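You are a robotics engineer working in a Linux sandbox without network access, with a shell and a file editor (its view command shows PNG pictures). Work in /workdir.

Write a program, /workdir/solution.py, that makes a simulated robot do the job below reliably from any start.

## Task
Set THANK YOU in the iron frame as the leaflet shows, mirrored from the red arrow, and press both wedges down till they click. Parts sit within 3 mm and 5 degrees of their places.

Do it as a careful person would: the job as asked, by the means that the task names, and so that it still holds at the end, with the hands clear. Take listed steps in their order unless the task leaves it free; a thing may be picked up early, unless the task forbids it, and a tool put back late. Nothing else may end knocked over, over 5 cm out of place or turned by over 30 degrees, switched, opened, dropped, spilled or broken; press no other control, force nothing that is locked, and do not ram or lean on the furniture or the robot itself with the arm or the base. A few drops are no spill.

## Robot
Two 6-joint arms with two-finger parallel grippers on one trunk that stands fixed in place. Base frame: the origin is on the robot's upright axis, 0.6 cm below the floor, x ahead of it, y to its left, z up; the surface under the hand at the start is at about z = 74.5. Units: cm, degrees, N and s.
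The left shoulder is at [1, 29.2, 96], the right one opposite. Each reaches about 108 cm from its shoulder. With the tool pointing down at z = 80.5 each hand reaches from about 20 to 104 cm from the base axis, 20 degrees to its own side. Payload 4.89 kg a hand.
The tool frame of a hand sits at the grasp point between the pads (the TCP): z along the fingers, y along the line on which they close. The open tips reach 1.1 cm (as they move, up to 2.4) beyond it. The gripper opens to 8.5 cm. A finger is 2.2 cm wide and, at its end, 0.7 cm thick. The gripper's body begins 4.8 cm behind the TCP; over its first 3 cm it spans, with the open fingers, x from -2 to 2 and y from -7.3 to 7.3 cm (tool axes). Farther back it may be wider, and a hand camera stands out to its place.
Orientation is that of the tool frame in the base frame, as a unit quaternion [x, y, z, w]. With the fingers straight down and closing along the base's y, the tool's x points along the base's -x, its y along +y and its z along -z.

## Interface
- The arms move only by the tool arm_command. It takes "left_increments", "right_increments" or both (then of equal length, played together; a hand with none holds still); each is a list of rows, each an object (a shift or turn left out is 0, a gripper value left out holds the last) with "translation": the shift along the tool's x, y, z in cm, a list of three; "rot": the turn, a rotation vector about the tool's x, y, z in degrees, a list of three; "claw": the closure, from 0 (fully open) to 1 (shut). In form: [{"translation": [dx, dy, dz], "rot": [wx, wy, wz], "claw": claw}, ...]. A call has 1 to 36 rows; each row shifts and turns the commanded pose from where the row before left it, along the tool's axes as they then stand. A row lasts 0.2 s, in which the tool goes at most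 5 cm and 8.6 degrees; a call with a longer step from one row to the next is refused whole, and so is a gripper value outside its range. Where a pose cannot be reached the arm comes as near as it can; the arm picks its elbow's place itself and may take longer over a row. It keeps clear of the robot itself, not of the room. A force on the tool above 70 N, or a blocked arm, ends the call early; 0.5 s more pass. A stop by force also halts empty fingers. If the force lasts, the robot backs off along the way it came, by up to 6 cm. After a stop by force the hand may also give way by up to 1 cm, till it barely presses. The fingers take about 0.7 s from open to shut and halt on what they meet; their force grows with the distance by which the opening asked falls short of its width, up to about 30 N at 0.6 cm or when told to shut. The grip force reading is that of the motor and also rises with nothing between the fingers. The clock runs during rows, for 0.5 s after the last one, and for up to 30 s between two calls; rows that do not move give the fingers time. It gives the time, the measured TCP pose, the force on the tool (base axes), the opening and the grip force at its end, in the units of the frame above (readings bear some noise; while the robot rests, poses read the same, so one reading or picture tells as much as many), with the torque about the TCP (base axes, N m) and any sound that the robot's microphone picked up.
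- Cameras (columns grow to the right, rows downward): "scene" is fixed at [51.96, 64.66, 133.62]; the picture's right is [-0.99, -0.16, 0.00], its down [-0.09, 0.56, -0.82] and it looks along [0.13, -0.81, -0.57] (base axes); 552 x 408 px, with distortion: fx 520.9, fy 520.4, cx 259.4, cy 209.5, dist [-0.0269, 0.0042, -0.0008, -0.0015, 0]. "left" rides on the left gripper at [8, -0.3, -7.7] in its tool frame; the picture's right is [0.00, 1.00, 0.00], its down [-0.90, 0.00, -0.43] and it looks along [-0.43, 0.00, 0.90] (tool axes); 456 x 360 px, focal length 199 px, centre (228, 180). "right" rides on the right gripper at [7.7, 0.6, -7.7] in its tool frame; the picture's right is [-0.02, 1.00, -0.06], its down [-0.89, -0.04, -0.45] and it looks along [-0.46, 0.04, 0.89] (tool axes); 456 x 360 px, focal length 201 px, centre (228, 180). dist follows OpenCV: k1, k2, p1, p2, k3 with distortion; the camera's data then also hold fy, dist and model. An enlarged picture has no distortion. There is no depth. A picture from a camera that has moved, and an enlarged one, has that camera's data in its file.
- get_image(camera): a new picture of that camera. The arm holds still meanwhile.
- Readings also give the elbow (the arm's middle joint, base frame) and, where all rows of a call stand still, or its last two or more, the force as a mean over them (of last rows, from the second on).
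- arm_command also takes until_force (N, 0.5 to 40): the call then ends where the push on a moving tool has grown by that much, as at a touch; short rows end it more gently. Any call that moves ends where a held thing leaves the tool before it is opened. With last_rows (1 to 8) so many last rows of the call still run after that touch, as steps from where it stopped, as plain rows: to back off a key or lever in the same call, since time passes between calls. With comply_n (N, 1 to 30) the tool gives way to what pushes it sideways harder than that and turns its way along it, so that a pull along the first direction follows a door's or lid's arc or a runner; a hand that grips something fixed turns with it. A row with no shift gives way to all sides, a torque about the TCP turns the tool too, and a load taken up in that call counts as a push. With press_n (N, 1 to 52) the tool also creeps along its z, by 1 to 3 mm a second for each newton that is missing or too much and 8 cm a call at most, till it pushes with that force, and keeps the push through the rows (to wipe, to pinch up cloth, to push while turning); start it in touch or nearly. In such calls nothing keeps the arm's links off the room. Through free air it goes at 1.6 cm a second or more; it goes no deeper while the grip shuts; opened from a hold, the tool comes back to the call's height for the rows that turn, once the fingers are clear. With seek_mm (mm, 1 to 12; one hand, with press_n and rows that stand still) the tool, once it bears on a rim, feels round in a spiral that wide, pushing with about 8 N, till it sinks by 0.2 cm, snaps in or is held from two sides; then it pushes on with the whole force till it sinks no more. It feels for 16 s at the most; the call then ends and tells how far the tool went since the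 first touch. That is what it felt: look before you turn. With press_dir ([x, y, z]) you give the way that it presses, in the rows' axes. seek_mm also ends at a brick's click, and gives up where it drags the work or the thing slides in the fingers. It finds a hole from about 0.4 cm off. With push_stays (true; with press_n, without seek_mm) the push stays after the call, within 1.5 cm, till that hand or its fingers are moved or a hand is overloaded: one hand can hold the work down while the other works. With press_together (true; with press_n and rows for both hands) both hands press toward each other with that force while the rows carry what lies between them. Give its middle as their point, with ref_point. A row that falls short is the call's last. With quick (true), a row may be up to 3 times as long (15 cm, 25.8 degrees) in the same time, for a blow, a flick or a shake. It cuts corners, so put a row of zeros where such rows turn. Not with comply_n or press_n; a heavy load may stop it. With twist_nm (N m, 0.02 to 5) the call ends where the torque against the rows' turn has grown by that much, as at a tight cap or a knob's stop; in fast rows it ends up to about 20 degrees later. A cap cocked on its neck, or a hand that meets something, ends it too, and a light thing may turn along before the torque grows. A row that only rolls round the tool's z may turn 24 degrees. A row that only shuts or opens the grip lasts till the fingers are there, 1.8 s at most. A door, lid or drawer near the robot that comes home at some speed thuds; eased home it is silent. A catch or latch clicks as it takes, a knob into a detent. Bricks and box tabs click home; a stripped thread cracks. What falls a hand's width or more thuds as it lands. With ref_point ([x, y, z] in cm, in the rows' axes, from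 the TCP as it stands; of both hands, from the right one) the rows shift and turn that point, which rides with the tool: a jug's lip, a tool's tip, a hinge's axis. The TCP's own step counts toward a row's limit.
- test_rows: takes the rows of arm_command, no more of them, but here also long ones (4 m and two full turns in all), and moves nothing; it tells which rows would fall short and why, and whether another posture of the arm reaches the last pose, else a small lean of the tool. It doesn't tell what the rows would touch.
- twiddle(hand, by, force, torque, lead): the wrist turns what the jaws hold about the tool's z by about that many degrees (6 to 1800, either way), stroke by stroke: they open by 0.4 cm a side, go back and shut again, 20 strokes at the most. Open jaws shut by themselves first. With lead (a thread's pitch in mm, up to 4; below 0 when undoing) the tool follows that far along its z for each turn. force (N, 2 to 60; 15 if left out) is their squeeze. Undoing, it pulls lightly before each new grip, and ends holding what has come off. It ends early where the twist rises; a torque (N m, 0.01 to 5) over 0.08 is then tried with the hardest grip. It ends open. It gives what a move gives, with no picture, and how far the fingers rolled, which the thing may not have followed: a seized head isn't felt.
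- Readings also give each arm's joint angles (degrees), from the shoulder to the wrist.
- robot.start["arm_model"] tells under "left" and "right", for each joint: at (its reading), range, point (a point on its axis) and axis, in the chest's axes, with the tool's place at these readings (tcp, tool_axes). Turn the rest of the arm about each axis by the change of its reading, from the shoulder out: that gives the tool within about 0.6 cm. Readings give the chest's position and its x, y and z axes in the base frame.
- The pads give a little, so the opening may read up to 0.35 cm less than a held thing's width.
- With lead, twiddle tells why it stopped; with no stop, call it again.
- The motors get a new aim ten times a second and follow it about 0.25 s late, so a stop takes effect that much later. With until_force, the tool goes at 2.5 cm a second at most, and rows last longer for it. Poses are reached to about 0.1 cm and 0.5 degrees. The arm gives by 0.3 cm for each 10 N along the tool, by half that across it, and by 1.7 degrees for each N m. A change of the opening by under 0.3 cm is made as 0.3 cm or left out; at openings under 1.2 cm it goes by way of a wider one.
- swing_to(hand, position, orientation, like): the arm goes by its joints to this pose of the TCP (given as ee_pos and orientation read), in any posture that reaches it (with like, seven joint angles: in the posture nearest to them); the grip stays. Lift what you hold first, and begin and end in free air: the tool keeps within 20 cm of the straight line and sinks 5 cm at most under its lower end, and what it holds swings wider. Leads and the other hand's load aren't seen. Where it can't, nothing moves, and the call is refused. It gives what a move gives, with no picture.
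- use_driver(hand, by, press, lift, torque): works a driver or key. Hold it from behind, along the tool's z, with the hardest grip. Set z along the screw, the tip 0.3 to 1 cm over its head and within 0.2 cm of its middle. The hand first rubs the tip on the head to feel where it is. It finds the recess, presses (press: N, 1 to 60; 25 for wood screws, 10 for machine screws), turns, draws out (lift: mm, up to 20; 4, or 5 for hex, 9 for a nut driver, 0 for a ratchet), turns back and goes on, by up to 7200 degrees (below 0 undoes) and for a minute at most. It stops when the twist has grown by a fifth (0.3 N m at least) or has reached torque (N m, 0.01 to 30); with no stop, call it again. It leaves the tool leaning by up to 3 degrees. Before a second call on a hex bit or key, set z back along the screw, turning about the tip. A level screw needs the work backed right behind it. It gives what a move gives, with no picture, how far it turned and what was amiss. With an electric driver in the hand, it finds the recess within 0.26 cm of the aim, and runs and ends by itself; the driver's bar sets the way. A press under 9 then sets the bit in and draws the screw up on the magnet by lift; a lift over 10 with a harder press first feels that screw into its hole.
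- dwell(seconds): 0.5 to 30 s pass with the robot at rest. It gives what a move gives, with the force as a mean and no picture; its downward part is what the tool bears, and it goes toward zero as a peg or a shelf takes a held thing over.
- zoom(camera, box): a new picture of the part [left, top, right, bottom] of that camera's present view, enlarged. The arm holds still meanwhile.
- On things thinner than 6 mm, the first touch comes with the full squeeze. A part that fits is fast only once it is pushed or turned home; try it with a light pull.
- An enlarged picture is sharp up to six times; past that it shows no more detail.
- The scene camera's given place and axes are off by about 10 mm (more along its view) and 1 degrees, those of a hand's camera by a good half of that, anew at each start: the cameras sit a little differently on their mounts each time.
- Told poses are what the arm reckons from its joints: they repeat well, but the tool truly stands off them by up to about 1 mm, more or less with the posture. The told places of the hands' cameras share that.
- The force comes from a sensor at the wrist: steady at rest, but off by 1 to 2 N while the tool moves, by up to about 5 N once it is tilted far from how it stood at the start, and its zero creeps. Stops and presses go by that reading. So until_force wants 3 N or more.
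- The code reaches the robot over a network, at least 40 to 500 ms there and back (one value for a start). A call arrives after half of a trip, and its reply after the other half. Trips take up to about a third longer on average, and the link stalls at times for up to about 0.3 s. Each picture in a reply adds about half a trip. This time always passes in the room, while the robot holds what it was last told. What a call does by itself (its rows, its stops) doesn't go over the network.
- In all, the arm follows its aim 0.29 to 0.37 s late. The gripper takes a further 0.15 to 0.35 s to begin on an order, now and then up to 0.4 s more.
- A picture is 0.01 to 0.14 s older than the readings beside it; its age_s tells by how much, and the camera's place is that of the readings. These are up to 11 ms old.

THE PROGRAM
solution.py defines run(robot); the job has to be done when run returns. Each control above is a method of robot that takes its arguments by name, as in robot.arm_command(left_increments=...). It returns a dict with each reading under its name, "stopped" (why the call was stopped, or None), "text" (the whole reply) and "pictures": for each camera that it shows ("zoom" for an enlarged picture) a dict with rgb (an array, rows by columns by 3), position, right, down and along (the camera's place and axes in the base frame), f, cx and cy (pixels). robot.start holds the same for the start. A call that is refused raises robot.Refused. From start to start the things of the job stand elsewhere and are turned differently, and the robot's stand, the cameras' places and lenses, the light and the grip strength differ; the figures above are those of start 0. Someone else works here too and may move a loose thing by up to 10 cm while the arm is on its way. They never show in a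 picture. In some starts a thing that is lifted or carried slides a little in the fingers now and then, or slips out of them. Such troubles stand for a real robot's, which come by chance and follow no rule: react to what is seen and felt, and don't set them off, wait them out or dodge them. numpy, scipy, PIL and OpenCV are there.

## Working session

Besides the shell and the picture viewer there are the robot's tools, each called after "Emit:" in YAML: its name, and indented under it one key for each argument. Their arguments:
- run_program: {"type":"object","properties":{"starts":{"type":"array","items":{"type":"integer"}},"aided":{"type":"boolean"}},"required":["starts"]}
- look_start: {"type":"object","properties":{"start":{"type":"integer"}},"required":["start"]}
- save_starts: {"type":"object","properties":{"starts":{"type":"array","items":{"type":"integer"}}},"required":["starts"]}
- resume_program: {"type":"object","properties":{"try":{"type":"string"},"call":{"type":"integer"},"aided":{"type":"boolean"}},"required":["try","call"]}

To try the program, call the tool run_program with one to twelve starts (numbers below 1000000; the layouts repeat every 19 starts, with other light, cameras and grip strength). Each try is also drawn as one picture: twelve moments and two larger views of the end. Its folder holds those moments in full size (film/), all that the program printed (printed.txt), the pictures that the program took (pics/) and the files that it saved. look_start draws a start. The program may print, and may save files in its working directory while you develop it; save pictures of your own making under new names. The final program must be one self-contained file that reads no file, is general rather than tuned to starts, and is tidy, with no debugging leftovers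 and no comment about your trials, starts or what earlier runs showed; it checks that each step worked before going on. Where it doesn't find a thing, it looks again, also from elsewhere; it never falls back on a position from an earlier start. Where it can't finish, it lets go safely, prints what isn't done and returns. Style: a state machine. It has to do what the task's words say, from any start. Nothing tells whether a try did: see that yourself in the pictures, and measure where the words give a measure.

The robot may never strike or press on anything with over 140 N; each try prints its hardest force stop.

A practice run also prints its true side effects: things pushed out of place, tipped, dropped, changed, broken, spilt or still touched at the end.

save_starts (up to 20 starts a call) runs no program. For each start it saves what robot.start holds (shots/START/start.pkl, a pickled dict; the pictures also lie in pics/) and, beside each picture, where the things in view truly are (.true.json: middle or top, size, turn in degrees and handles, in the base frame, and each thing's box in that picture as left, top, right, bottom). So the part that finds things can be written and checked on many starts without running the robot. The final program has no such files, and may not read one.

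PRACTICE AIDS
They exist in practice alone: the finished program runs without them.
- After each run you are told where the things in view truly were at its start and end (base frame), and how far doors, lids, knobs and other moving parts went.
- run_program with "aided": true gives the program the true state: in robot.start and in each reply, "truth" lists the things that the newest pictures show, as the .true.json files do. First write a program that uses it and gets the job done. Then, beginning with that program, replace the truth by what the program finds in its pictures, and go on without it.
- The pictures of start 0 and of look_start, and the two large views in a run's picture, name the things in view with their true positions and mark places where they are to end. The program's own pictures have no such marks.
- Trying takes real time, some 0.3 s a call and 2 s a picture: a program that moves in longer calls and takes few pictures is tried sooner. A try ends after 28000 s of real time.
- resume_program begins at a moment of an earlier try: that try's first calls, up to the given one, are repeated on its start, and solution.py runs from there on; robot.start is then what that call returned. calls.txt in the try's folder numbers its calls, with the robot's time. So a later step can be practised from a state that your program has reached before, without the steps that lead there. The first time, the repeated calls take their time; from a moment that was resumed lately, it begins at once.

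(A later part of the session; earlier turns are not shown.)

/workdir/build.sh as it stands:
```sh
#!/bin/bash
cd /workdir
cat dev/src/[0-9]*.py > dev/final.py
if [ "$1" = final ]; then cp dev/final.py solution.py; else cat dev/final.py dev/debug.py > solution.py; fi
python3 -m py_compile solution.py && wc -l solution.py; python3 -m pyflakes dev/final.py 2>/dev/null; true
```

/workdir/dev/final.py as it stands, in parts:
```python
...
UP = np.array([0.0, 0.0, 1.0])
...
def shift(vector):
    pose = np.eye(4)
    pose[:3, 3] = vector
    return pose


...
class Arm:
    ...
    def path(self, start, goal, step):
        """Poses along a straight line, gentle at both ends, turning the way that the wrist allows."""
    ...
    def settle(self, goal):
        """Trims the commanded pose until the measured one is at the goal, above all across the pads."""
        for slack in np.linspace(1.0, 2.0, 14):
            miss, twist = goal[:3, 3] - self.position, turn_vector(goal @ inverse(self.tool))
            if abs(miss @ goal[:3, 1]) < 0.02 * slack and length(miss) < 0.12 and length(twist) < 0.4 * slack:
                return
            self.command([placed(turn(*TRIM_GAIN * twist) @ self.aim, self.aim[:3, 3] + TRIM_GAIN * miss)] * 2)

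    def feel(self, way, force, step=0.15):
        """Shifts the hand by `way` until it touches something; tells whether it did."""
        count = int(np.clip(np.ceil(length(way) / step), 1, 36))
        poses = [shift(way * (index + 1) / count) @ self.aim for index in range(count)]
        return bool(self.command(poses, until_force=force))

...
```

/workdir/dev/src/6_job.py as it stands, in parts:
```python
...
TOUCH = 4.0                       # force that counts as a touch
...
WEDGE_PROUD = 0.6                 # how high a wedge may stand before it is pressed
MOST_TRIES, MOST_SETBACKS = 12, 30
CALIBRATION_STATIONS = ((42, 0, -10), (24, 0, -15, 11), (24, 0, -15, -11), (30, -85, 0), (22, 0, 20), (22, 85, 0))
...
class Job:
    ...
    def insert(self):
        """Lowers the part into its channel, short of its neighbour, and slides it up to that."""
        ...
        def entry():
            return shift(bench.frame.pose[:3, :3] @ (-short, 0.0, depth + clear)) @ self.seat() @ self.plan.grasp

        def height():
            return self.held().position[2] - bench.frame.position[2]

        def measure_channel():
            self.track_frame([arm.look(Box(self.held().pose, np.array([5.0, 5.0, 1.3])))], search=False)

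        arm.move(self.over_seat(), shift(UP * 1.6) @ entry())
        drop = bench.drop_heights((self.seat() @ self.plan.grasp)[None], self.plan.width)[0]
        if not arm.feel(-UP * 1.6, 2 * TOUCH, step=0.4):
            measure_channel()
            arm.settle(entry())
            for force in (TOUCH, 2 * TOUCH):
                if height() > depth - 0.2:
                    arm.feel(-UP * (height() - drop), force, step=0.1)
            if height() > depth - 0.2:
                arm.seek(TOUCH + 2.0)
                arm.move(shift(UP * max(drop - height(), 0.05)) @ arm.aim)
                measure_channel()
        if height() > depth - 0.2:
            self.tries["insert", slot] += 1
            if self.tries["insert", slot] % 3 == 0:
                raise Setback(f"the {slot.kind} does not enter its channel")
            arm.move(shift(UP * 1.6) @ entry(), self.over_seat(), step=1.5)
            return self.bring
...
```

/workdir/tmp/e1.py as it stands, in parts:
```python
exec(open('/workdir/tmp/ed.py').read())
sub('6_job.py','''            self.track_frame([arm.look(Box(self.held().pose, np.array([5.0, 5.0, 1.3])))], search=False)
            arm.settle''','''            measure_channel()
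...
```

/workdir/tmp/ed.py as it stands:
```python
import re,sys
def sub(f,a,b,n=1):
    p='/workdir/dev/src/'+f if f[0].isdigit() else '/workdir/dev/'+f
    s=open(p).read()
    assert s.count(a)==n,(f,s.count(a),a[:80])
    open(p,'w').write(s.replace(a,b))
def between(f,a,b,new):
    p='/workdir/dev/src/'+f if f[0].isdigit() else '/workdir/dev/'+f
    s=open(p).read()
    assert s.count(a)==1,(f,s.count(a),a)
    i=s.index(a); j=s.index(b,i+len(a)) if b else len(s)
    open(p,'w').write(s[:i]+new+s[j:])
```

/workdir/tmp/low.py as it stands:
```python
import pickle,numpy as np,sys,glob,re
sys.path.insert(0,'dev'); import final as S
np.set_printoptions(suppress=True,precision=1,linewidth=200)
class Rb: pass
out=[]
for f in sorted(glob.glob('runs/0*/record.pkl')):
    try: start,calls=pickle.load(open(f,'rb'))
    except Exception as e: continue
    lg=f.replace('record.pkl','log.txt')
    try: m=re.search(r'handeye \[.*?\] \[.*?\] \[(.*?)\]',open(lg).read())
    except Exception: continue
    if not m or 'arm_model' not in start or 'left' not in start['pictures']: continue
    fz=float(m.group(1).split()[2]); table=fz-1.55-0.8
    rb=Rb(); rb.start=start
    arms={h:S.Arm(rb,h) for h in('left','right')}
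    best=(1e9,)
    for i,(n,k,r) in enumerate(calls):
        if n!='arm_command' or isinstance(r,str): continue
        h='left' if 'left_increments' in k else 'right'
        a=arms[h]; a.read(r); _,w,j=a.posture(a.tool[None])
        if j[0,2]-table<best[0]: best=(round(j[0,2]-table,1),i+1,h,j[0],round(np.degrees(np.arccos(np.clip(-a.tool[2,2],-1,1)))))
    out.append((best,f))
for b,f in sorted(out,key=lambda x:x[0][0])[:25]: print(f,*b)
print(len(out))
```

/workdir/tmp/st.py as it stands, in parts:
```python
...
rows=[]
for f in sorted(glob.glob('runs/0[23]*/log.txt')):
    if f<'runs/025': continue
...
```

Emit:
run_program:
  starts: [42,61,50,62,69,28,37,40]

```text
start 42: the program ran to its end; ended at 1172 s after 529 calls; force stops 0; side effects: none; picture: runs/040_start42/film.png
truly, at the start (base frame, cm): letter t block middle [61.2, -29.5, 75.6], turned 116.0 degrees; letter h block middle [76.4, 35.4, 75.6], turned 178.0 degrees; letter a block middle [75.5, -31.1, 75.6], turned 136.0 degrees; letter n block middle [54.7, 5.3, 75.6], turned -97.0 degrees; letter k block middle [80.8, -1.7, 75.2], turned -33.0 degrees; letter y block middle [81.8, 14.6, 75.2], turned -100.0 degrees; letter o block middle [61.1, -20.2, 75.6], turned 45.0 degrees; letter u block middle [50.2, 14.5, 74.8], turned 129.0 degrees; sprig block middle [58.9, 30.7, 75.6], turned 161.0 degrees; brass wedge middle [52.5, -2.9, 75.5], turned 1.0 degrees; brass wedge middle [81.0, -8.9, 74.6], turned -14.0 degrees; iron type frame middle [66.2, 4.9, 75.2], turned -93.0 degrees; green project board middle [65.8, 4.9, 74.1], turned -93.0 degrees; letter e block middle [65.3, -11.4, 75.6], turned -95.0 degrees; letter l block middle [74.7, 20.7, 75.6], turned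 -88.0 degrees
truly, at the end (base frame, cm): letter t block middle [68.5, -1.8, 76.1], turned -94.0 degrees; letter h block middle [68.6, 0.6, 76.1], turned 86.0 degrees; letter a block middle [68.8, 3.5, 76.1], turned -94.0 degrees; letter n block middle [69.0, 6.6, 76.1], turned -94.0 degrees; letter k block middle [69.2, 9.4, 76.1], turned -94.0 degrees; letter y block middle [63.1, -1.4, 76.1], turned -94.0 degrees; letter o block middle [63.3, 1.5, 76.1], turned -94.0 degrees; letter u block middle [63.6, 4.6, 76.1], turned -94.0 degrees; sprig block middle [63.8, 8.6, 76.1], turned -94.0 degrees; brass wedge middle [69.3, 11.8, 76.0], turned 86.0 degrees; brass wedge middle [64.0, 12.1, 76.0], turned -94.0 degrees
Setback in pick: the fingers did not get hold of the wedge
Setback in bring: stopped in row 12 (left hand): the held thing left the tool; the commanded pose is now the measured one
Setback in bring: stopped in row 5 (right hand): the held thing left the tool; the commanded pose is now the measured one
THANK YOU is set, and both wedges have clicked.

start 61: the program ran to its end; ended at 992 s after 449 calls; force stops 0; side effects: none; picture: runs/040_start61/film.png
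truly, at the start (base frame, cm): letter t block middle [61.3, -29.5, 75.6], turned 116.0 degrees; letter h block middle [76.4, 35.4, 75.6], turned 178.0 degrees; letter a block middle [75.5, -31.0, 75.6], turned 136.0 degrees; letter n block middle [54.7, 5.3, 75.6], turned -97.0 degrees; letter k block middle [80.9, -1.8, 75.3], turned -35.0 degrees; letter y block middle [81.9, 14.6, 75.2], turned -101.0 degrees; letter o block middle [61.1, -20.2, 75.6], turned 45.0 degrees; letter u block middle [50.2, 14.5, 74.8], turned 129.0 degrees; sprig block middle [58.9, 30.7, 75.6], turned 161.0 degrees; brass wedge middle [52.5, -2.9, 75.5], turned 1.0 degrees; brass wedge middle [80.9, -8.7, 74.6], turned -17.0 degrees; letter e block middle [65.3, -11.4, 75.6], turned -95.0 degrees; letter l block middle [74.7, 20.8, 75.6], turned -88.0 degrees; iron type frame middle [66.2, 4.9, 75.2], turned -93.0 degrees; green project board middle [65.8, 4.9, 74.1], turned -93.0 degrees
truly, at the end (base frame, cm): letter t block middle [67.9, -2.1, 76.1], turned -93.0 degrees; letter h block middle [68.0, 0.4, 76.1], turned 87.0 degrees; letter a block middle [68.2, 3.3, 76.1], turned -93.0 degrees; letter n block middle [68.3, 6.3, 76.1], turned -93.0 degrees; letter k block middle [68.5, 9.2, 76.1], turned -93.0 degrees; letter y block middle [62.6, -1.7, 76.1], turned -93.0 degrees; letter o block middle [62.8, 1.1, 76.1], turned -93.0 degrees; letter u block middle [62.9, 4.2, 76.1], turned -93.0 degrees; sprig block middle [63.1, 8.1, 76.1], turned -93.0 degrees; brass wedge middle [68.5, 11.5, 76.0], turned -93.0 degrees; brass wedge middle [63.3, 11.8, 76.0], turned -94.0 degrees
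Setback in pick: the K does not lie as it did
Setback in insert: the frame is not where it was
THANK YOU is set, and both wedges have clicked.

start 50: the program ran to its end; ended at 894 s after 413 calls; force stops 0; side effects: none; picture: runs/040_start50/film.png
truly, at the start (base frame, cm): letter t block middle [58.3, 3.8, 75.7], turned -16.0 degrees; letter h block middle [75.7, -1.5, 75.7], turned 4.0 degrees; letter a block middle [81.4, 6.8, 75.7], turned 63.0 degrees; letter n block middle [53.2, -49.1, 75.7], turned -156.0 degrees; letter k block middle [57.9, -5.1, 75.7], turned -157.0 degrees; letter y block middle [52.9, -42.3, 75.7], turned -135.0 degrees; letter o block middle [70.3, -58.9, 75.0], turned -179.0 degrees; letter u block middle [82.8, -16.4, 75.6], turned 136.0 degrees; sprig block middle [50.3, -20.0, 75.6], turned -74.0 degrees; brass wedge middle [80.1, -33.8, 74.7], turned 2.0 degrees; brass wedge middle [78.8, -26.6, 75.6], turned 9.0 degrees; letter e block middle [62.9, -35.0, 75.9], turned -106.0 degrees; iron type frame middle [66.7, -19.9, 75.4], turned -104.0 degrees; green project board middle [66.3, -19.8, 74.2], turned -104.0 degrees; letter l block middle [78.1, -6.7, 75.9], turned -99.0 degrees
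truly, at the end (base frame, cm): letter t block middle [67.7, -27.1, 76.2], turned -104.0 degrees; letter h block middle [68.3, -24.7, 76.2], turned -104.0 degrees; letter a block middle [69.0, -21.9, 76.2], turned -104.0 degrees; letter n block middle [69.7, -18.9, 76.2], turned 76.0 degrees; letter k block middle [70.5, -16.1, 76.2], turned -105.0 degrees; letter y block middle [62.6, -25.7, 76.2], turned -105.0 degrees; letter o block middle [63.3, -22.9, 76.2], turned 75.0 degrees; letter u block middle [64.1, -20.0, 76.2], turned -104.0 degrees; sprig block middle [65.0, -16.1, 76.2], turned -105.0 degrees; brass wedge middle [65.9, -12.6, 76.1], turned -105.0 degrees; brass wedge middle [71.0, -13.9, 76.1], turned -104.0 degrees
Setback in bring: stopped in row 5 (right hand): the held thing left the tool; the commanded pose is now the measured one
THANK YOU is set, and both wedges have clicked.

start 62: the program ran to its end; ended at 781 s after 413 calls; force stops 0; side effects: none; picture: runs/040_start62/film.png
truly, at the start (base frame, cm): letter t block middle [35.7, -68.8, 75.0], turned -60.0 degrees; letter h block middle [39.3, -63.2, 75.0], turned 5.0 degrees; letter a block middle [52.0, -15.8, 75.0], turned 122.0 degrees; letter n block middle [51.3, -60.9, 75.0], turned -53.0 degrees; letter k block middle [72.8, -24.7, 75.0], turned 127.0 degrees; letter y block middle [33.4, -61.4, 75.0], turned 12.0 degrees; letter o block middle [55.6, -55.1, 75.0], turned 158.0 degrees; letter u block middle [58.3, -14.0, 75.0], turned 56.0 degrees; sprig block middle [72.4, -17.1, 75.0], turned 24.0 degrees; brass wedge middle [34.8, -35.6, 74.0], turned -45.0 degrees; brass wedge middle [34.7, -50.2, 74.9], turned 88.0 degrees; letter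 l block middle [65.9, -30.2, 75.0], turned -116.0 degrees; iron type frame middle [51.5, -39.8, 74.6], turned -121.0 degrees; green project board middle [51.1, -39.5, 73.5], turned -121.0 degrees
truly, at the end (base frame, cm): letter t block middle [50.4, -47.3, 75.5], turned -121.0 degrees; letter h block middle [51.6, -45.1, 75.5], turned -121.0 degrees; letter a block middle [53.2, -42.5, 75.5], turned -121.0 degrees; letter n block middle [54.8, -39.9, 75.5], turned 59.0 degrees; letter k block middle [56.4, -37.4, 75.5], turned -121.0 degrees; letter y block middle [45.8, -44.5, 75.5], turned -121.0 degrees; letter o block middle [47.3, -42.0, 75.5], turned -121.0 degrees; letter u block middle [48.9, -39.3, 75.5], turned -121.0 degrees; sprig block middle [51.0, -35.8, 75.5], turned -121.0 degrees; brass wedge middle [52.9, -32.6, 75.4], turned 59.0 degrees; brass wedge middle [57.5, -35.4, 75.4], turned -120.0 degrees; letter e block middle [43.5, -53.2, 74.9], turned -123.0 degrees; iron type frame middle [51.6, -40.1, 74.6], turned -121.0 degrees; green project board middle [51.1, -39.5, 73.5], turned -121.0 degrees
Setback in pick: the A does not lie as it did
THANK YOU is set, and both wedges have clicked.

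start 69: the program ran to its end; ended at 773 s after 393 calls; force stops 0; side effects: none; picture: runs/040_start69/film.png
truly, at the start (base frame, cm): letter t block middle [58.3, 3.8, 75.7], turned -16.0 degrees; letter h block middle [75.7, -1.5, 75.7], turned 4.0 degrees; letter a block middle [81.4, 6.8, 75.7], turned 63.0 degrees; letter n block middle [53.2, -49.1, 75.7], turned -156.0 degrees; letter k block middle [57.9, -5.1, 75.7], turned -157.0 degrees; letter y block middle [52.9, -42.3, 75.7], turned -135.0 degrees; letter o block middle [70.3, -58.9, 75.0], turned -179.0 degrees; letter u block middle [82.8, -16.4, 75.6], turned 136.0 degrees; sprig block middle [50.3, -20.0, 75.6], turned -74.0 degrees; brass wedge middle [80.7, -34.0, 74.7], turned -9.0 degrees; brass wedge middle [78.8, -26.6, 75.6], turned 9.0 degrees; letter e block middle [62.9, -35.0, 75.9], turned -106.0 degrees; letter l block middle [78.1, -6.7, 75.9], turned -99.0 degrees; iron type frame middle [66.7, -19.9, 75.4], turned -104.0 degrees; green project board middle [66.3, -19.8, 74.2], turned -104.0 degrees; greeting leaflet middle [95.2, -27.1, 87.1], turned -104.0 degrees
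truly, at the end (base frame, cm): letter t block middle [67.7, -27.0, 76.2], turned -105.0 degrees; letter h block middle [68.3, -24.6, 76.2], turned -104.0 degrees; letter a block middle [69.1, -21.8, 76.2], turned -104.0 degrees; letter n block middle [69.8, -18.8, 76.2], turned 76.0 degrees; letter k block middle [70.5, -16.0, 76.2], turned -104.0 degrees; letter y block middle [62.7, -25.6, 76.2], turned -104.0 degrees; letter o block middle [63.4, -22.9, 76.2], turned -104.0 degrees; letter u block middle [64.0, -19.9, 76.2], turned -104.0 degrees; sprig block middle [65.1, -16.0, 76.2], turned -104.0 degrees; brass wedge middle [65.9, -12.5, 76.1], turned -105.0 degrees; brass wedge middle [71.0, -13.8, 76.1], turned -104.0 degrees
Setback in bring: stopped in row 6 (right hand): the held thing left the tool; the commanded pose is now the measured one
THANK YOU is set, and both wedges have clicked.

start 28: the program ran to its end; ended at 721 s after 340 calls; force stops 0; side effects: none; picture: runs/040_start28/film.png
truly, at the start (base frame, cm): letter t block middle [54.4, -12.2, 76.0], turned 178.0 degrees; letter h block middle [51.0, -18.8, 76.0], turned 146.0 degrees; letter a block middle [53.2, 36.3, 76.0], turned 38.0 degrees; letter n block middle [45.9, 10.9, 75.6], turned 162.0 degrees; letter k block middle [72.4, 17.0, 76.0], turned 168.0 degrees; letter y block middle [45.3, 31.1, 75.6], turned -169.0 degrees; letter o block middle [69.7, -19.0, 76.0], turned -27.0 degrees; letter u block middle [76.2, -10.3, 76.0], turned -86.0 degrees; sprig block middle [56.2, 46.2, 75.7], turned -17.0 degrees; brass wedge middle [63.9, -12.0, 75.9], turned -129.0 degrees; brass wedge middle [76.7, -17.2, 75.9], turned 63.0 degrees; letter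 e block middle [63.0, -5.7, 76.0], turned -90.0 degrees; letter l block middle [69.3, 26.4, 76.0], turned -83.0 degrees; iron type frame middle [62.4, 10.2, 75.6], turned -88.0 degrees; green project board middle [61.9, 10.2, 74.5], turned -88.0 degrees; greeting leaflet middle [88.9, 15.4, 87.4], turned -86.0 degrees
truly, at the end (base frame, cm): letter t block middle [65.3, 3.7, 76.4], turned -88.0 degrees; letter h block middle [65.2, 6.2, 76.4], turned 93.0 degrees; letter a block middle [65.1, 9.0, 76.4], turned -87.0 degrees; letter n block middle [64.9, 12.1, 76.4], turned 93.0 degrees; letter k block middle [64.8, 15.0, 76.4], turned -88.0 degrees; letter y block middle [60.1, 3.5, 76.4], turned -87.0 degrees; letter o block middle [59.9, 6.4, 76.4], turned -87.0 degrees; letter u block middle [59.8, 9.4, 76.4], turned -87.0 degrees; sprig block middle [59.6, 13.4, 76.4], turned -87.0 degrees; brass wedge middle [64.7, 17.2, 76.3], turned -88.0 degrees; brass wedge middle [59.5, 17.0, 76.3], turned -87.0 degrees; beech feed block middle [54.6, 88.0, 76.5], turned -85.0 degrees
THANK YOU is set, and both wedges have clicked.

start 37: the program ran to its end; ended at 731 s after 400 calls; force stops 0; side effects: none; picture: runs/040_start37/film.png
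truly, at the start (base frame, cm): letter t block middle [53.7, -37.6, 75.7], turned 111.0 degrees; letter h block middle [91.2, -5.3, 75.4], turned 13.0 degrees; letter a block middle [52.0, -45.3, 75.7], turned 103.0 degrees; letter n block middle [77.7, -58.4, 75.7], turned -95.0 degrees; letter k block middle [63.4, -1.3, 75.7], turned -47.0 degrees; letter y block middle [74.5, 8.7, 75.7], turned -99.0 degrees; letter o block middle [63.9, -46.7, 75.7], turned 7.0 degrees; letter u block middle [59.3, -53.7, 75.7], turned -51.0 degrees; sprig block middle [60.1, -14.3, 75.7], turned -54.0 degrees; brass wedge middle [85.9, -22.1, 75.6], turned -29.0 degrees; brass wedge middle [80.5, -40.8, 75.6], turned -105.0 degrees; letter e block middle [68.0, -40.4, 75.6], turned -104.0 degrees; iron type frame middle [71.4, -24.3, 75.3], turned -102.0 degrees; green project board middle [71.0, -24.2, 74.1], turned -102.0 degrees; letter l block middle [82.5, -9.9, 75.6], turned -97.0 degrees
truly, at the end (base frame, cm): letter t block middle [72.7, -32.1, 76.2], turned -102.0 degrees; letter h block middle [73.2, -29.4, 76.2], turned -102.0 degrees; letter a block middle [73.9, -26.5, 76.2], turned -102.0 degrees; letter n block middle [74.6, -23.3, 76.2], turned -102.0 degrees; letter k block middle [75.3, -20.3, 76.2], turned -102.0 degrees; letter y block middle [67.3, -30.8, 76.2], turned -102.0 degrees; letter o block middle [67.9, -27.8, 76.2], turned -102.0 degrees; letter u block middle [68.6, -24.6, 76.2], turned -102.0 degrees; sprig block middle [69.5, -20.5, 76.2], turned -102.0 degrees; brass wedge middle [70.3, -16.8, 76.1], turned -102.0 degrees; brass wedge middle [75.7, -18.0, 76.1], turned 78.0 degrees
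Setback in bring: stopped in row 5 (right hand): the held thing left the tool; the commanded pose is now the measured one
Setback in pick: the Y does not lie as it did
THANK YOU is set, and both wedges have clicked.

start 40: the program ran to its end; ended at 695 s after 370 calls; force stops 0; side effects: none; picture: runs/040_start40/film.png
truly, at the start (base frame, cm): letter t block middle [54.4, -5.3, 76.6], turned -65.0 degrees; letter h block middle [50.4, 5.5, 76.3], turned -75.0 degrees; letter a block middle [73.5, 23.8, 76.6], turned 44.0 degrees; letter n block middle [62.2, -24.0, 76.6], turned 111.0 degrees; letter k block middle [59.1, 28.7, 76.6], turned 15.0 degrees; letter y block middle [52.2, -19.7, 76.6], turned 43.0 degrees; letter o block middle [78.6, -18.8, 76.4], turned 144.0 degrees; letter u block middle [66.3, 33.1, 76.2], turned -94.0 degrees; sprig block middle [61.5, 17.1, 76.6], turned 96.0 degrees; brass wedge middle [80.0, -5.2, 76.3], turned 62.0 degrees; brass wedge middle [52.8, 2.1, 76.5], turned -10.0 degrees; letter e block middle [64.2, -17.8, 76.6], turned -98.0 degrees; iron type frame middle [65.7, -2.4, 76.2], turned -96.0 degrees; green project board middle [65.2, -2.3, 75.0], turned -96.0 degrees; letter l block middle [74.8, 12.3, 76.5], turned -91.0 degrees; beech feed block middle [69.5, 72.8, 77.1], turned -134.0 degrees
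truly, at the end (base frame, cm): letter t block middle [67.8, -9.7, 77.1], turned -96.0 degrees; letter h block middle [68.1, -7.0, 77.1], turned -96.0 degrees; letter a block middle [68.4, -4.0, 77.1], turned -96.0 degrees; letter n block middle [68.7, -0.8, 77.1], turned 84.0 degrees; letter k block middle [69.0, 2.3, 77.1], turned -96.0 degrees; letter y block middle [62.2, -9.0, 77.1], turned -96.0 degrees; letter o block middle [62.6, -6.0, 77.1], turned 84.0 degrees; letter u block middle [62.9, -2.7, 77.1], turned -96.0 degrees; sprig block middle [63.3, 1.5, 77.1], turned -96.0 degrees; brass wedge middle [63.7, 5.2, 77.0], turned 84.0 degrees; brass wedge middle [69.2, 4.7, 77.0], turned -97.0 degrees
THANK YOU is set, and both wedges have clicked.
```

```bash
cd /workdir && n=$(grep -n -m1 "frame is not where" runs/040_start61/log.txt | cut -d: -f1); sed -n "$((n-16)),$((n+40))p" runs/040_start61/log.txt | cut -c1-190; echo ======; n=$(grep -n -m1 "did not get hold" runs/040_start42/log.txt | cut -d: -f1); sed -n "$((n-16)),$((n+20))p" runs/040_start42/log.txt | cut -c1-190; sed -i "s#runs/0\[23\]\*/log.txt#runs/04*/log.txt#" tmp/st.py; python3 tmp/st.py; sed -i "s#runs/0\*/record#runs/04*/record#" tmp/low.py; python3 tmp/low.py
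```

```text
[pick] #281 t=610 pic=94 cpu=44 U left 4.776 slot [50.23 14.51 74.64] [ 0.   -0.    2.49] [  -0.   -0. -180.]
    mismatch rate U 0.057 q 0.858 pic 95 in frame [ -8.58 -16.6   -1.25]
    feel False way 2.65 went 2.67 F [ 0.1 -0.7 -0.8] 
[bring] #288 t=628 pic=95 cpu=44
    carry 1 stations; load in board [[-8.6, -16.1, 6.2], [-10.0, -2.2, 6.1]] half [35.53 13.9   0.39]
    mismatch measure_grasp U 0.039 q 0.891 pic 96 in frame [-9.91 -2.85  4.32]
    grasp change [0.03 0.02 0.03] [ 0.   -0.   -0.06] gap 3.26/3.26
    frame q 0.925 moved [-0.   -0.07  0.01] 0.065 pic 97
[insert] #291 t=633 pic=97 cpu=44
    feel False way 1.60 went 1.60 F [ 0.2 -0.5 -0.7] [-0.43 -0.19  1.34]
    frame q 0.904 moved [0.06 0.01 0.01] 0.095 pic 98
    settle 2 [ 0.05 -0.   -0.03] [-0.02  0.13  0.14]
    feel True way 1.34 went 0.40 F [-0.4 -0.6 -0.5] [-0.48 -0.01  0.94]
    feel True way 0.94 went 0.04 F [ 0.2 -0.7 -1.1] [-0.48 -0.02  0.9 ]
      press 6.000 [62.91, 5.24, 78.4] [-1.0, -2.5, 4.6]
      #299 {'the left tool went since the first touch': [-0.73, 0.43, 0.01]}
PRINT Setback in insert: the frame is not where it was
[recover] #301 t=661 pic=99 cpu=44
[unload] #303 t=665 pic=99 cpu=44
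[set_down] #303 t=665 pic=99 cpu=44
    carry 1 stations; load in board [[-0.2, -3.0, 6.4], [-15.5, -3.9, 6.1]] half [35.53 13.9   0.39]
    mismatch measure_grasp U 0.034 q 0.876 pic 100 in frame [-15.6   -4.22   4.06]
    grasp change [-0.   -0.01  0.01] [-0.   -0.01 -0.03] gap 3.26/3.26
    feel False way 2.20 went 2.27 F [ 0.1 -1.  -0.8] 
    feel True way 1.10 went 0.55 F [-0.3 -1.   0. ] 
[look_round] #310 t=680 pic=100 cpu=44
    frame q 0.842 moved [ 0.15 -0.69 -0.  ] 0.464 pic 102
[pick] #318 t=694 pic=104 cpu=45 U left 3.306 slot [62.88 20.68 75.43] [ 0.   -0.    2.19] [  -0.   -0. -180.]
    mismatch rate U 0.035 q 0.889 pic 105 in frame [-15.79  -3.44  -0.48]
    feel False way 2.59 went 2.63 F [-0.1 -0.5 -0.6] 
[bring] #324 t=706 pic=105 cpu=45
    carry 1 stations; load in board [[-15.5, -3.9, 6.2], [-9.7, -3.1, 6.1]] half [35.53 13.9   0.39]
    mismatch measure_grasp U 0.039 q 0.862 pic 106 in frame [-10.09  -2.73   4.26]
    grasp change [0.   0.1  0.03] [ 0.   -0.01 -0.03] gap 3.26/3.26
    frame q 0.921 moved [-0.02  0.02  0.  ] -0.031 pic 107
[insert] #327 t=709 pic=107 cpu=45
    feel False way 1.60 went 1.60 F [ 0.  -0.7 -0.8] [-0.64 -0.02  1.3 ]
    frame q 0.874 moved [ 0.08 -0.01  0.02] 0.131 pic 108
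    settle 4 [-0.04  0.   -0.03] [-0.11 -0.07  0.21]
    feel False way 1.04 went 0.98 F [-0.3 -0.8 -0.9] [-0.58 -0.03  0.35]
    feel False way 0.61 went 0.68 F [-0.2 -0.7 -1.2] [ 0.1  -0.    0.37]
[check_seat] #338 t=728 pic=108 cpu=45
    mismatch rate U 0.055 q 0.855 pic 109 in frame [ 0.71 -2.64  0.02]
    seated U True [ 0.07 -0.01  0.02] [-0.   -0.   -0.18]
[pick] #339 t=728 pic=109 cpu=45 sprig left 2.717 slot [58.85 30.7  75.42] [ 0.   -0.    2.19] [  -0.   -0. -180.]
    mismatch rate sprig 0.045 q 0.915 pic 110 in frame [-25.66  -7.93  -0.49]
    feel False way 2.61 went 2.61 F [ 0.  -0.8 -0.4] 
[bring] #345 t=743 pic=110 cpu=45
    carry 1 stations; load in board [[-25.3, -8.4, 6.1], [-9.7, -3.1, 6.1]] half [35.53 13.9   0.39]
    mismatch measure_grasp sprig 0.039 q 0.885 pic 111 in frame [-10.08  -2.62   4.22]
    grasp change [ 0.02 -0.03  0.07] [-0.    0.03 -0.13] gap 3.26/3.26
    frame q 0.913 moved [-0.06 -0.01 -0.02] -0.138 pic 112
[insert] #348 t=747 pic=112 cpu=45
    feel False way 1.60 went 1.66 F [ 0.  -0.8 -0.6] [-0.6  -0.05  1.3 ]
    frame q 0.829 moved [ 0.03 -0.01 -0.  ] 0.282 pic 113
    settle 0 [-0.09  0.01 -0.02] [-0.21  0.09 -0.03]
    feel False way 1.12 went 1.11 F [ 0.2 -0.7 -0.8] [-0.63 -0.02  0.21]
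======
    seated K True [-0.04 -0.07 -0.04] [0.   0.   0.01]
    mismatch rate Y 0.124 q 0.823 pic 99 in frame [ 6.61 -2.68 -0.04]
    mismatch rate Y 0.075 q 0.823 pic 99 in frame [ 6.61 -2.68 -0.04]
    seated Y True [ 0.02 -0.05 -0.04] [-0.   -0.    0.23]
    mismatch rate O 0.106 q 0.796 pic 99 in frame [ 3.69 -2.69 -0.05]
    mismatch rate O 0.089 q 0.796 pic 99 in frame [ 3.69 -2.69 -0.05]
    seated O True [ 0.01 -0.05 -0.05] [ 0.    0.   -0.44]
    mismatch rate U 0.129 q 0.846 pic 99 in frame [ 0.59 -2.6  -0.06]
    mismatch rate U 0.103 q 0.846 pic 99 in frame [ 0.59 -2.6  -0.06]
    seated U True [-0.05  0.03 -0.06] [0.   0.   0.17]
    mismatch rate sprig 0.091 q 0.830 pic 99 in frame [-3.45 -2.63 -0.03]
    mismatch rate sprig 0.127 q 0.830 pic 99 in frame [-3.45 -2.63 -0.03]
    seated sprig True [-0.07  0.   -0.03] [0.   0.   0.42]
[pick] #318 t=607 pic=99 cpu=56 wedge left 3.651 slot [52.51 -2.89 75.44] [-0.55  0.    2.19] [0. 0. 0.]
    mismatch rate wedge 0.056 q 0.695 pic 100 in frame [  8.58 -13.2   -0.56]
    feel False way 2.48 went 2.45 F [-0.2  0.9  0. ] 
PRINT Setback in pick: the fingers did not get hold of the wedge
[recover] #323 t=630 pic=100 cpu=56
[look_round] #326 t=635 pic=100 cpu=56
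    frame q 0.930 moved [0.01 0.03 0.02] 0.117 pic 102
    recognise 2 wedge 0.060 0.070 [58.16  2.49 75.46] tilt 0 pic 106
[pick] #338 t=655 pic=106 cpu=73 wedge left 3.664 slot [58.16  2.49 75.46] [-0.55  0.    2.19] [0. 0. 0.]
    mismatch rate wedge 0.090 q 0.601 pic 107 in frame [ 2.86 -7.99 -0.55]
    feel False way 2.59 went 2.72 F [-1.4  0.5 -0.6] 
[bring] #344 t=683 pic=107 cpu=73
    carry 1 stations; load in board [[2.8, -7.5, 6.3], [9.9, 3.2, 6.1]] half [35.65 14.03  0.39]
      #345 {'stopped': 'stopped in row 12 (left hand): the held thing left the tool; the commanded pose is now the measur
PRINT Setback in bring: stopped in row 12 (left hand): the held thing left the tool; the commanded pose is now the measured one
[recover] #345 t=686 pic=107 cpu=73
[look_round] #347 t=689 pic=107 cpu=73
    frame q 0.897 moved [-0.    0.03 -0.02] 0.098 pic 109
    recognise 2 wedge 0.245 0.004 [65.4  -2.84 77.36] tilt 97 pic 113
    recognise 2 wedge 0.211 0.038 [65.32 -2.71 77.57] tilt 93 pic 113
    recognise 3 wedge 0.238 0.016 [65.25 -2.5  78.21] tilt 0 pic 114
    recognise 3 wedge 0.247 0.006 [65.27 -2.49 78.21] tilt 0 pic 114
    recognise 4 wedge 0.163 0.065 [65.26 -2.69 77.6 ] tilt 62 pic 115
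    recognise 4 wedge 0.114 0.114 [65.29 -2.68 77.65] tilt 53 pic 115
runs/040_start42/log.txt wedge settle 2 [0.02 0.02 0.01] [-0.17 -0.15 -0.03]
       #511 {'stopped': 'stopped in row 2 (right hand): it sank and bears again, or is held from two sides; the commanded
       frame q 0.923 moved [-0.11 -0.04  0.  ] 0.145 pic 155
runs/040_start61/log.txt U settle 2 [ 0.05 -0.   -0.03] [-0.02  0.13  0.14]
       #299 {'the left tool went since the first touch': [-0.73, 0.43, 0.01]}
       PRINT Setback in insert: the frame is not where it was
runs/040_start62/log.txt H settle 7 [-0.02  0.03 -0.05] [ 0.06 -0.23  0.12]
       #149 {'the right tool went since the first touch': [-0.05, -0.35, 0.0]}
       frame q 0.753 moved [ 0.29  0.19 -0.01] 0.181 pic 60
runs/040_start69/log.txt A settle 2 [-0.02  0.01  0.02] [ 0.16  0.   -0.17]
       #158 {'stopped': 'stopped in row 2 (right hand): it sank and bears again, or is held from two sides; the commanded
       frame q 0.850 moved [-0.    0.01  0.01] 0.322 pic 65
73
lat 0 0.015 53 first touch 6.0 seek 2.0
lat 0.015 0.025 17 first touch 2.0 seek 0.0
lat 0.025 0.035 2 first touch 1.0 seek 1.0
lat 0.035 0.045 0 first touch 0.0 seek 0.0
lat 0.045 0.065 0 first touch 0.0 seek 0.0
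lat 0.065 0.2 1 first touch 0.0 seek 0.0
yaw 0 0.2 54 first touch 8.0 seek 3.0
yaw 0.2 0.4 19 first touch 1.0 seek 0.0
yaw 0.4 0.6 0 first touch 0.0 seek 0.0
yaw 0.6 2 0 first touch 0.0 seek 0.0
[10 22 15  6  5  5  2  3  3  1  0  0  0  0  1]
runs/040_start42/record.pkl 16.6 434 right [ 48.5 -49.3  90.2] 63
runs/040_start61/record.pkl 18.3 407 right [ 47.1 -51.3  91.9] 60
runs/040_start50/record.pkl 19.2 366 right [ 52.6 -66.1  93. ] 60
runs/040_start69/record.pkl 19.2 352 right [ 51.9 -65.6  93. ] 60
runs/040_start62/record.pkl 19.3 365 right [ 48.6 -19.2  92.3] 60
runs/040_start28/record.pkl 21.6 207 left [25.2 42.5 95.6] 24
runs/040_start40/record.pkl 24.5 131 left [41.4 22.6 99.1] 16
runs/040_start37/record.pkl 27.8 126 right [ 83.6 -23.5 101.5] 6
8
```

```bash
cd /workdir && cp dev/final.py dev/versions/v040.py && python3 - <<'E'
import sys; sys.path.insert(0,'tmp')
from ed import *
sub('6_job.py','''        def measure_channel():
''','''        def outside():
            return height() > depth - 0.2

        def measure_channel():
''')
sub('6_job.py','''            arm.settle(entry())
            for force in (TOUCH, 2 * TOUCH):
                if height() > depth - 0.2:
                    arm.feel(-UP * (height() - drop), force, step=0.1)
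            if height() > depth - 0.2:
''','''            for aside in ENTRY_OFFSETS:
                if outside():
                    arm.settle(shift(aside * bench.frame.pose[:3, 1]) @ entry())
                    arm.feel(-UP * (height() - drop), TOUCH, step=0.1)
                if outside():
                    arm.feel(-UP * (height() - drop), 2 * TOUCH, step=0.1)
            if outside():
''')
sub('6_job.py','''        if height() > depth - 0.2:
            self.tries''','''        if outside():
            self.tries''')
sub('6_job.py','''MOST_TRIES, MOST_SETBACKS''','''ENTRY_OFFSETS = (0.0, 0.04, -0.04, 0.0)  # across the channel, for one try after another if the part meets the rim
MOST_TRIES, MOST_SETBACKS''')
E
./build.sh; awk 'length>120' dev/final.py
```

```text
1920 solution.py
```

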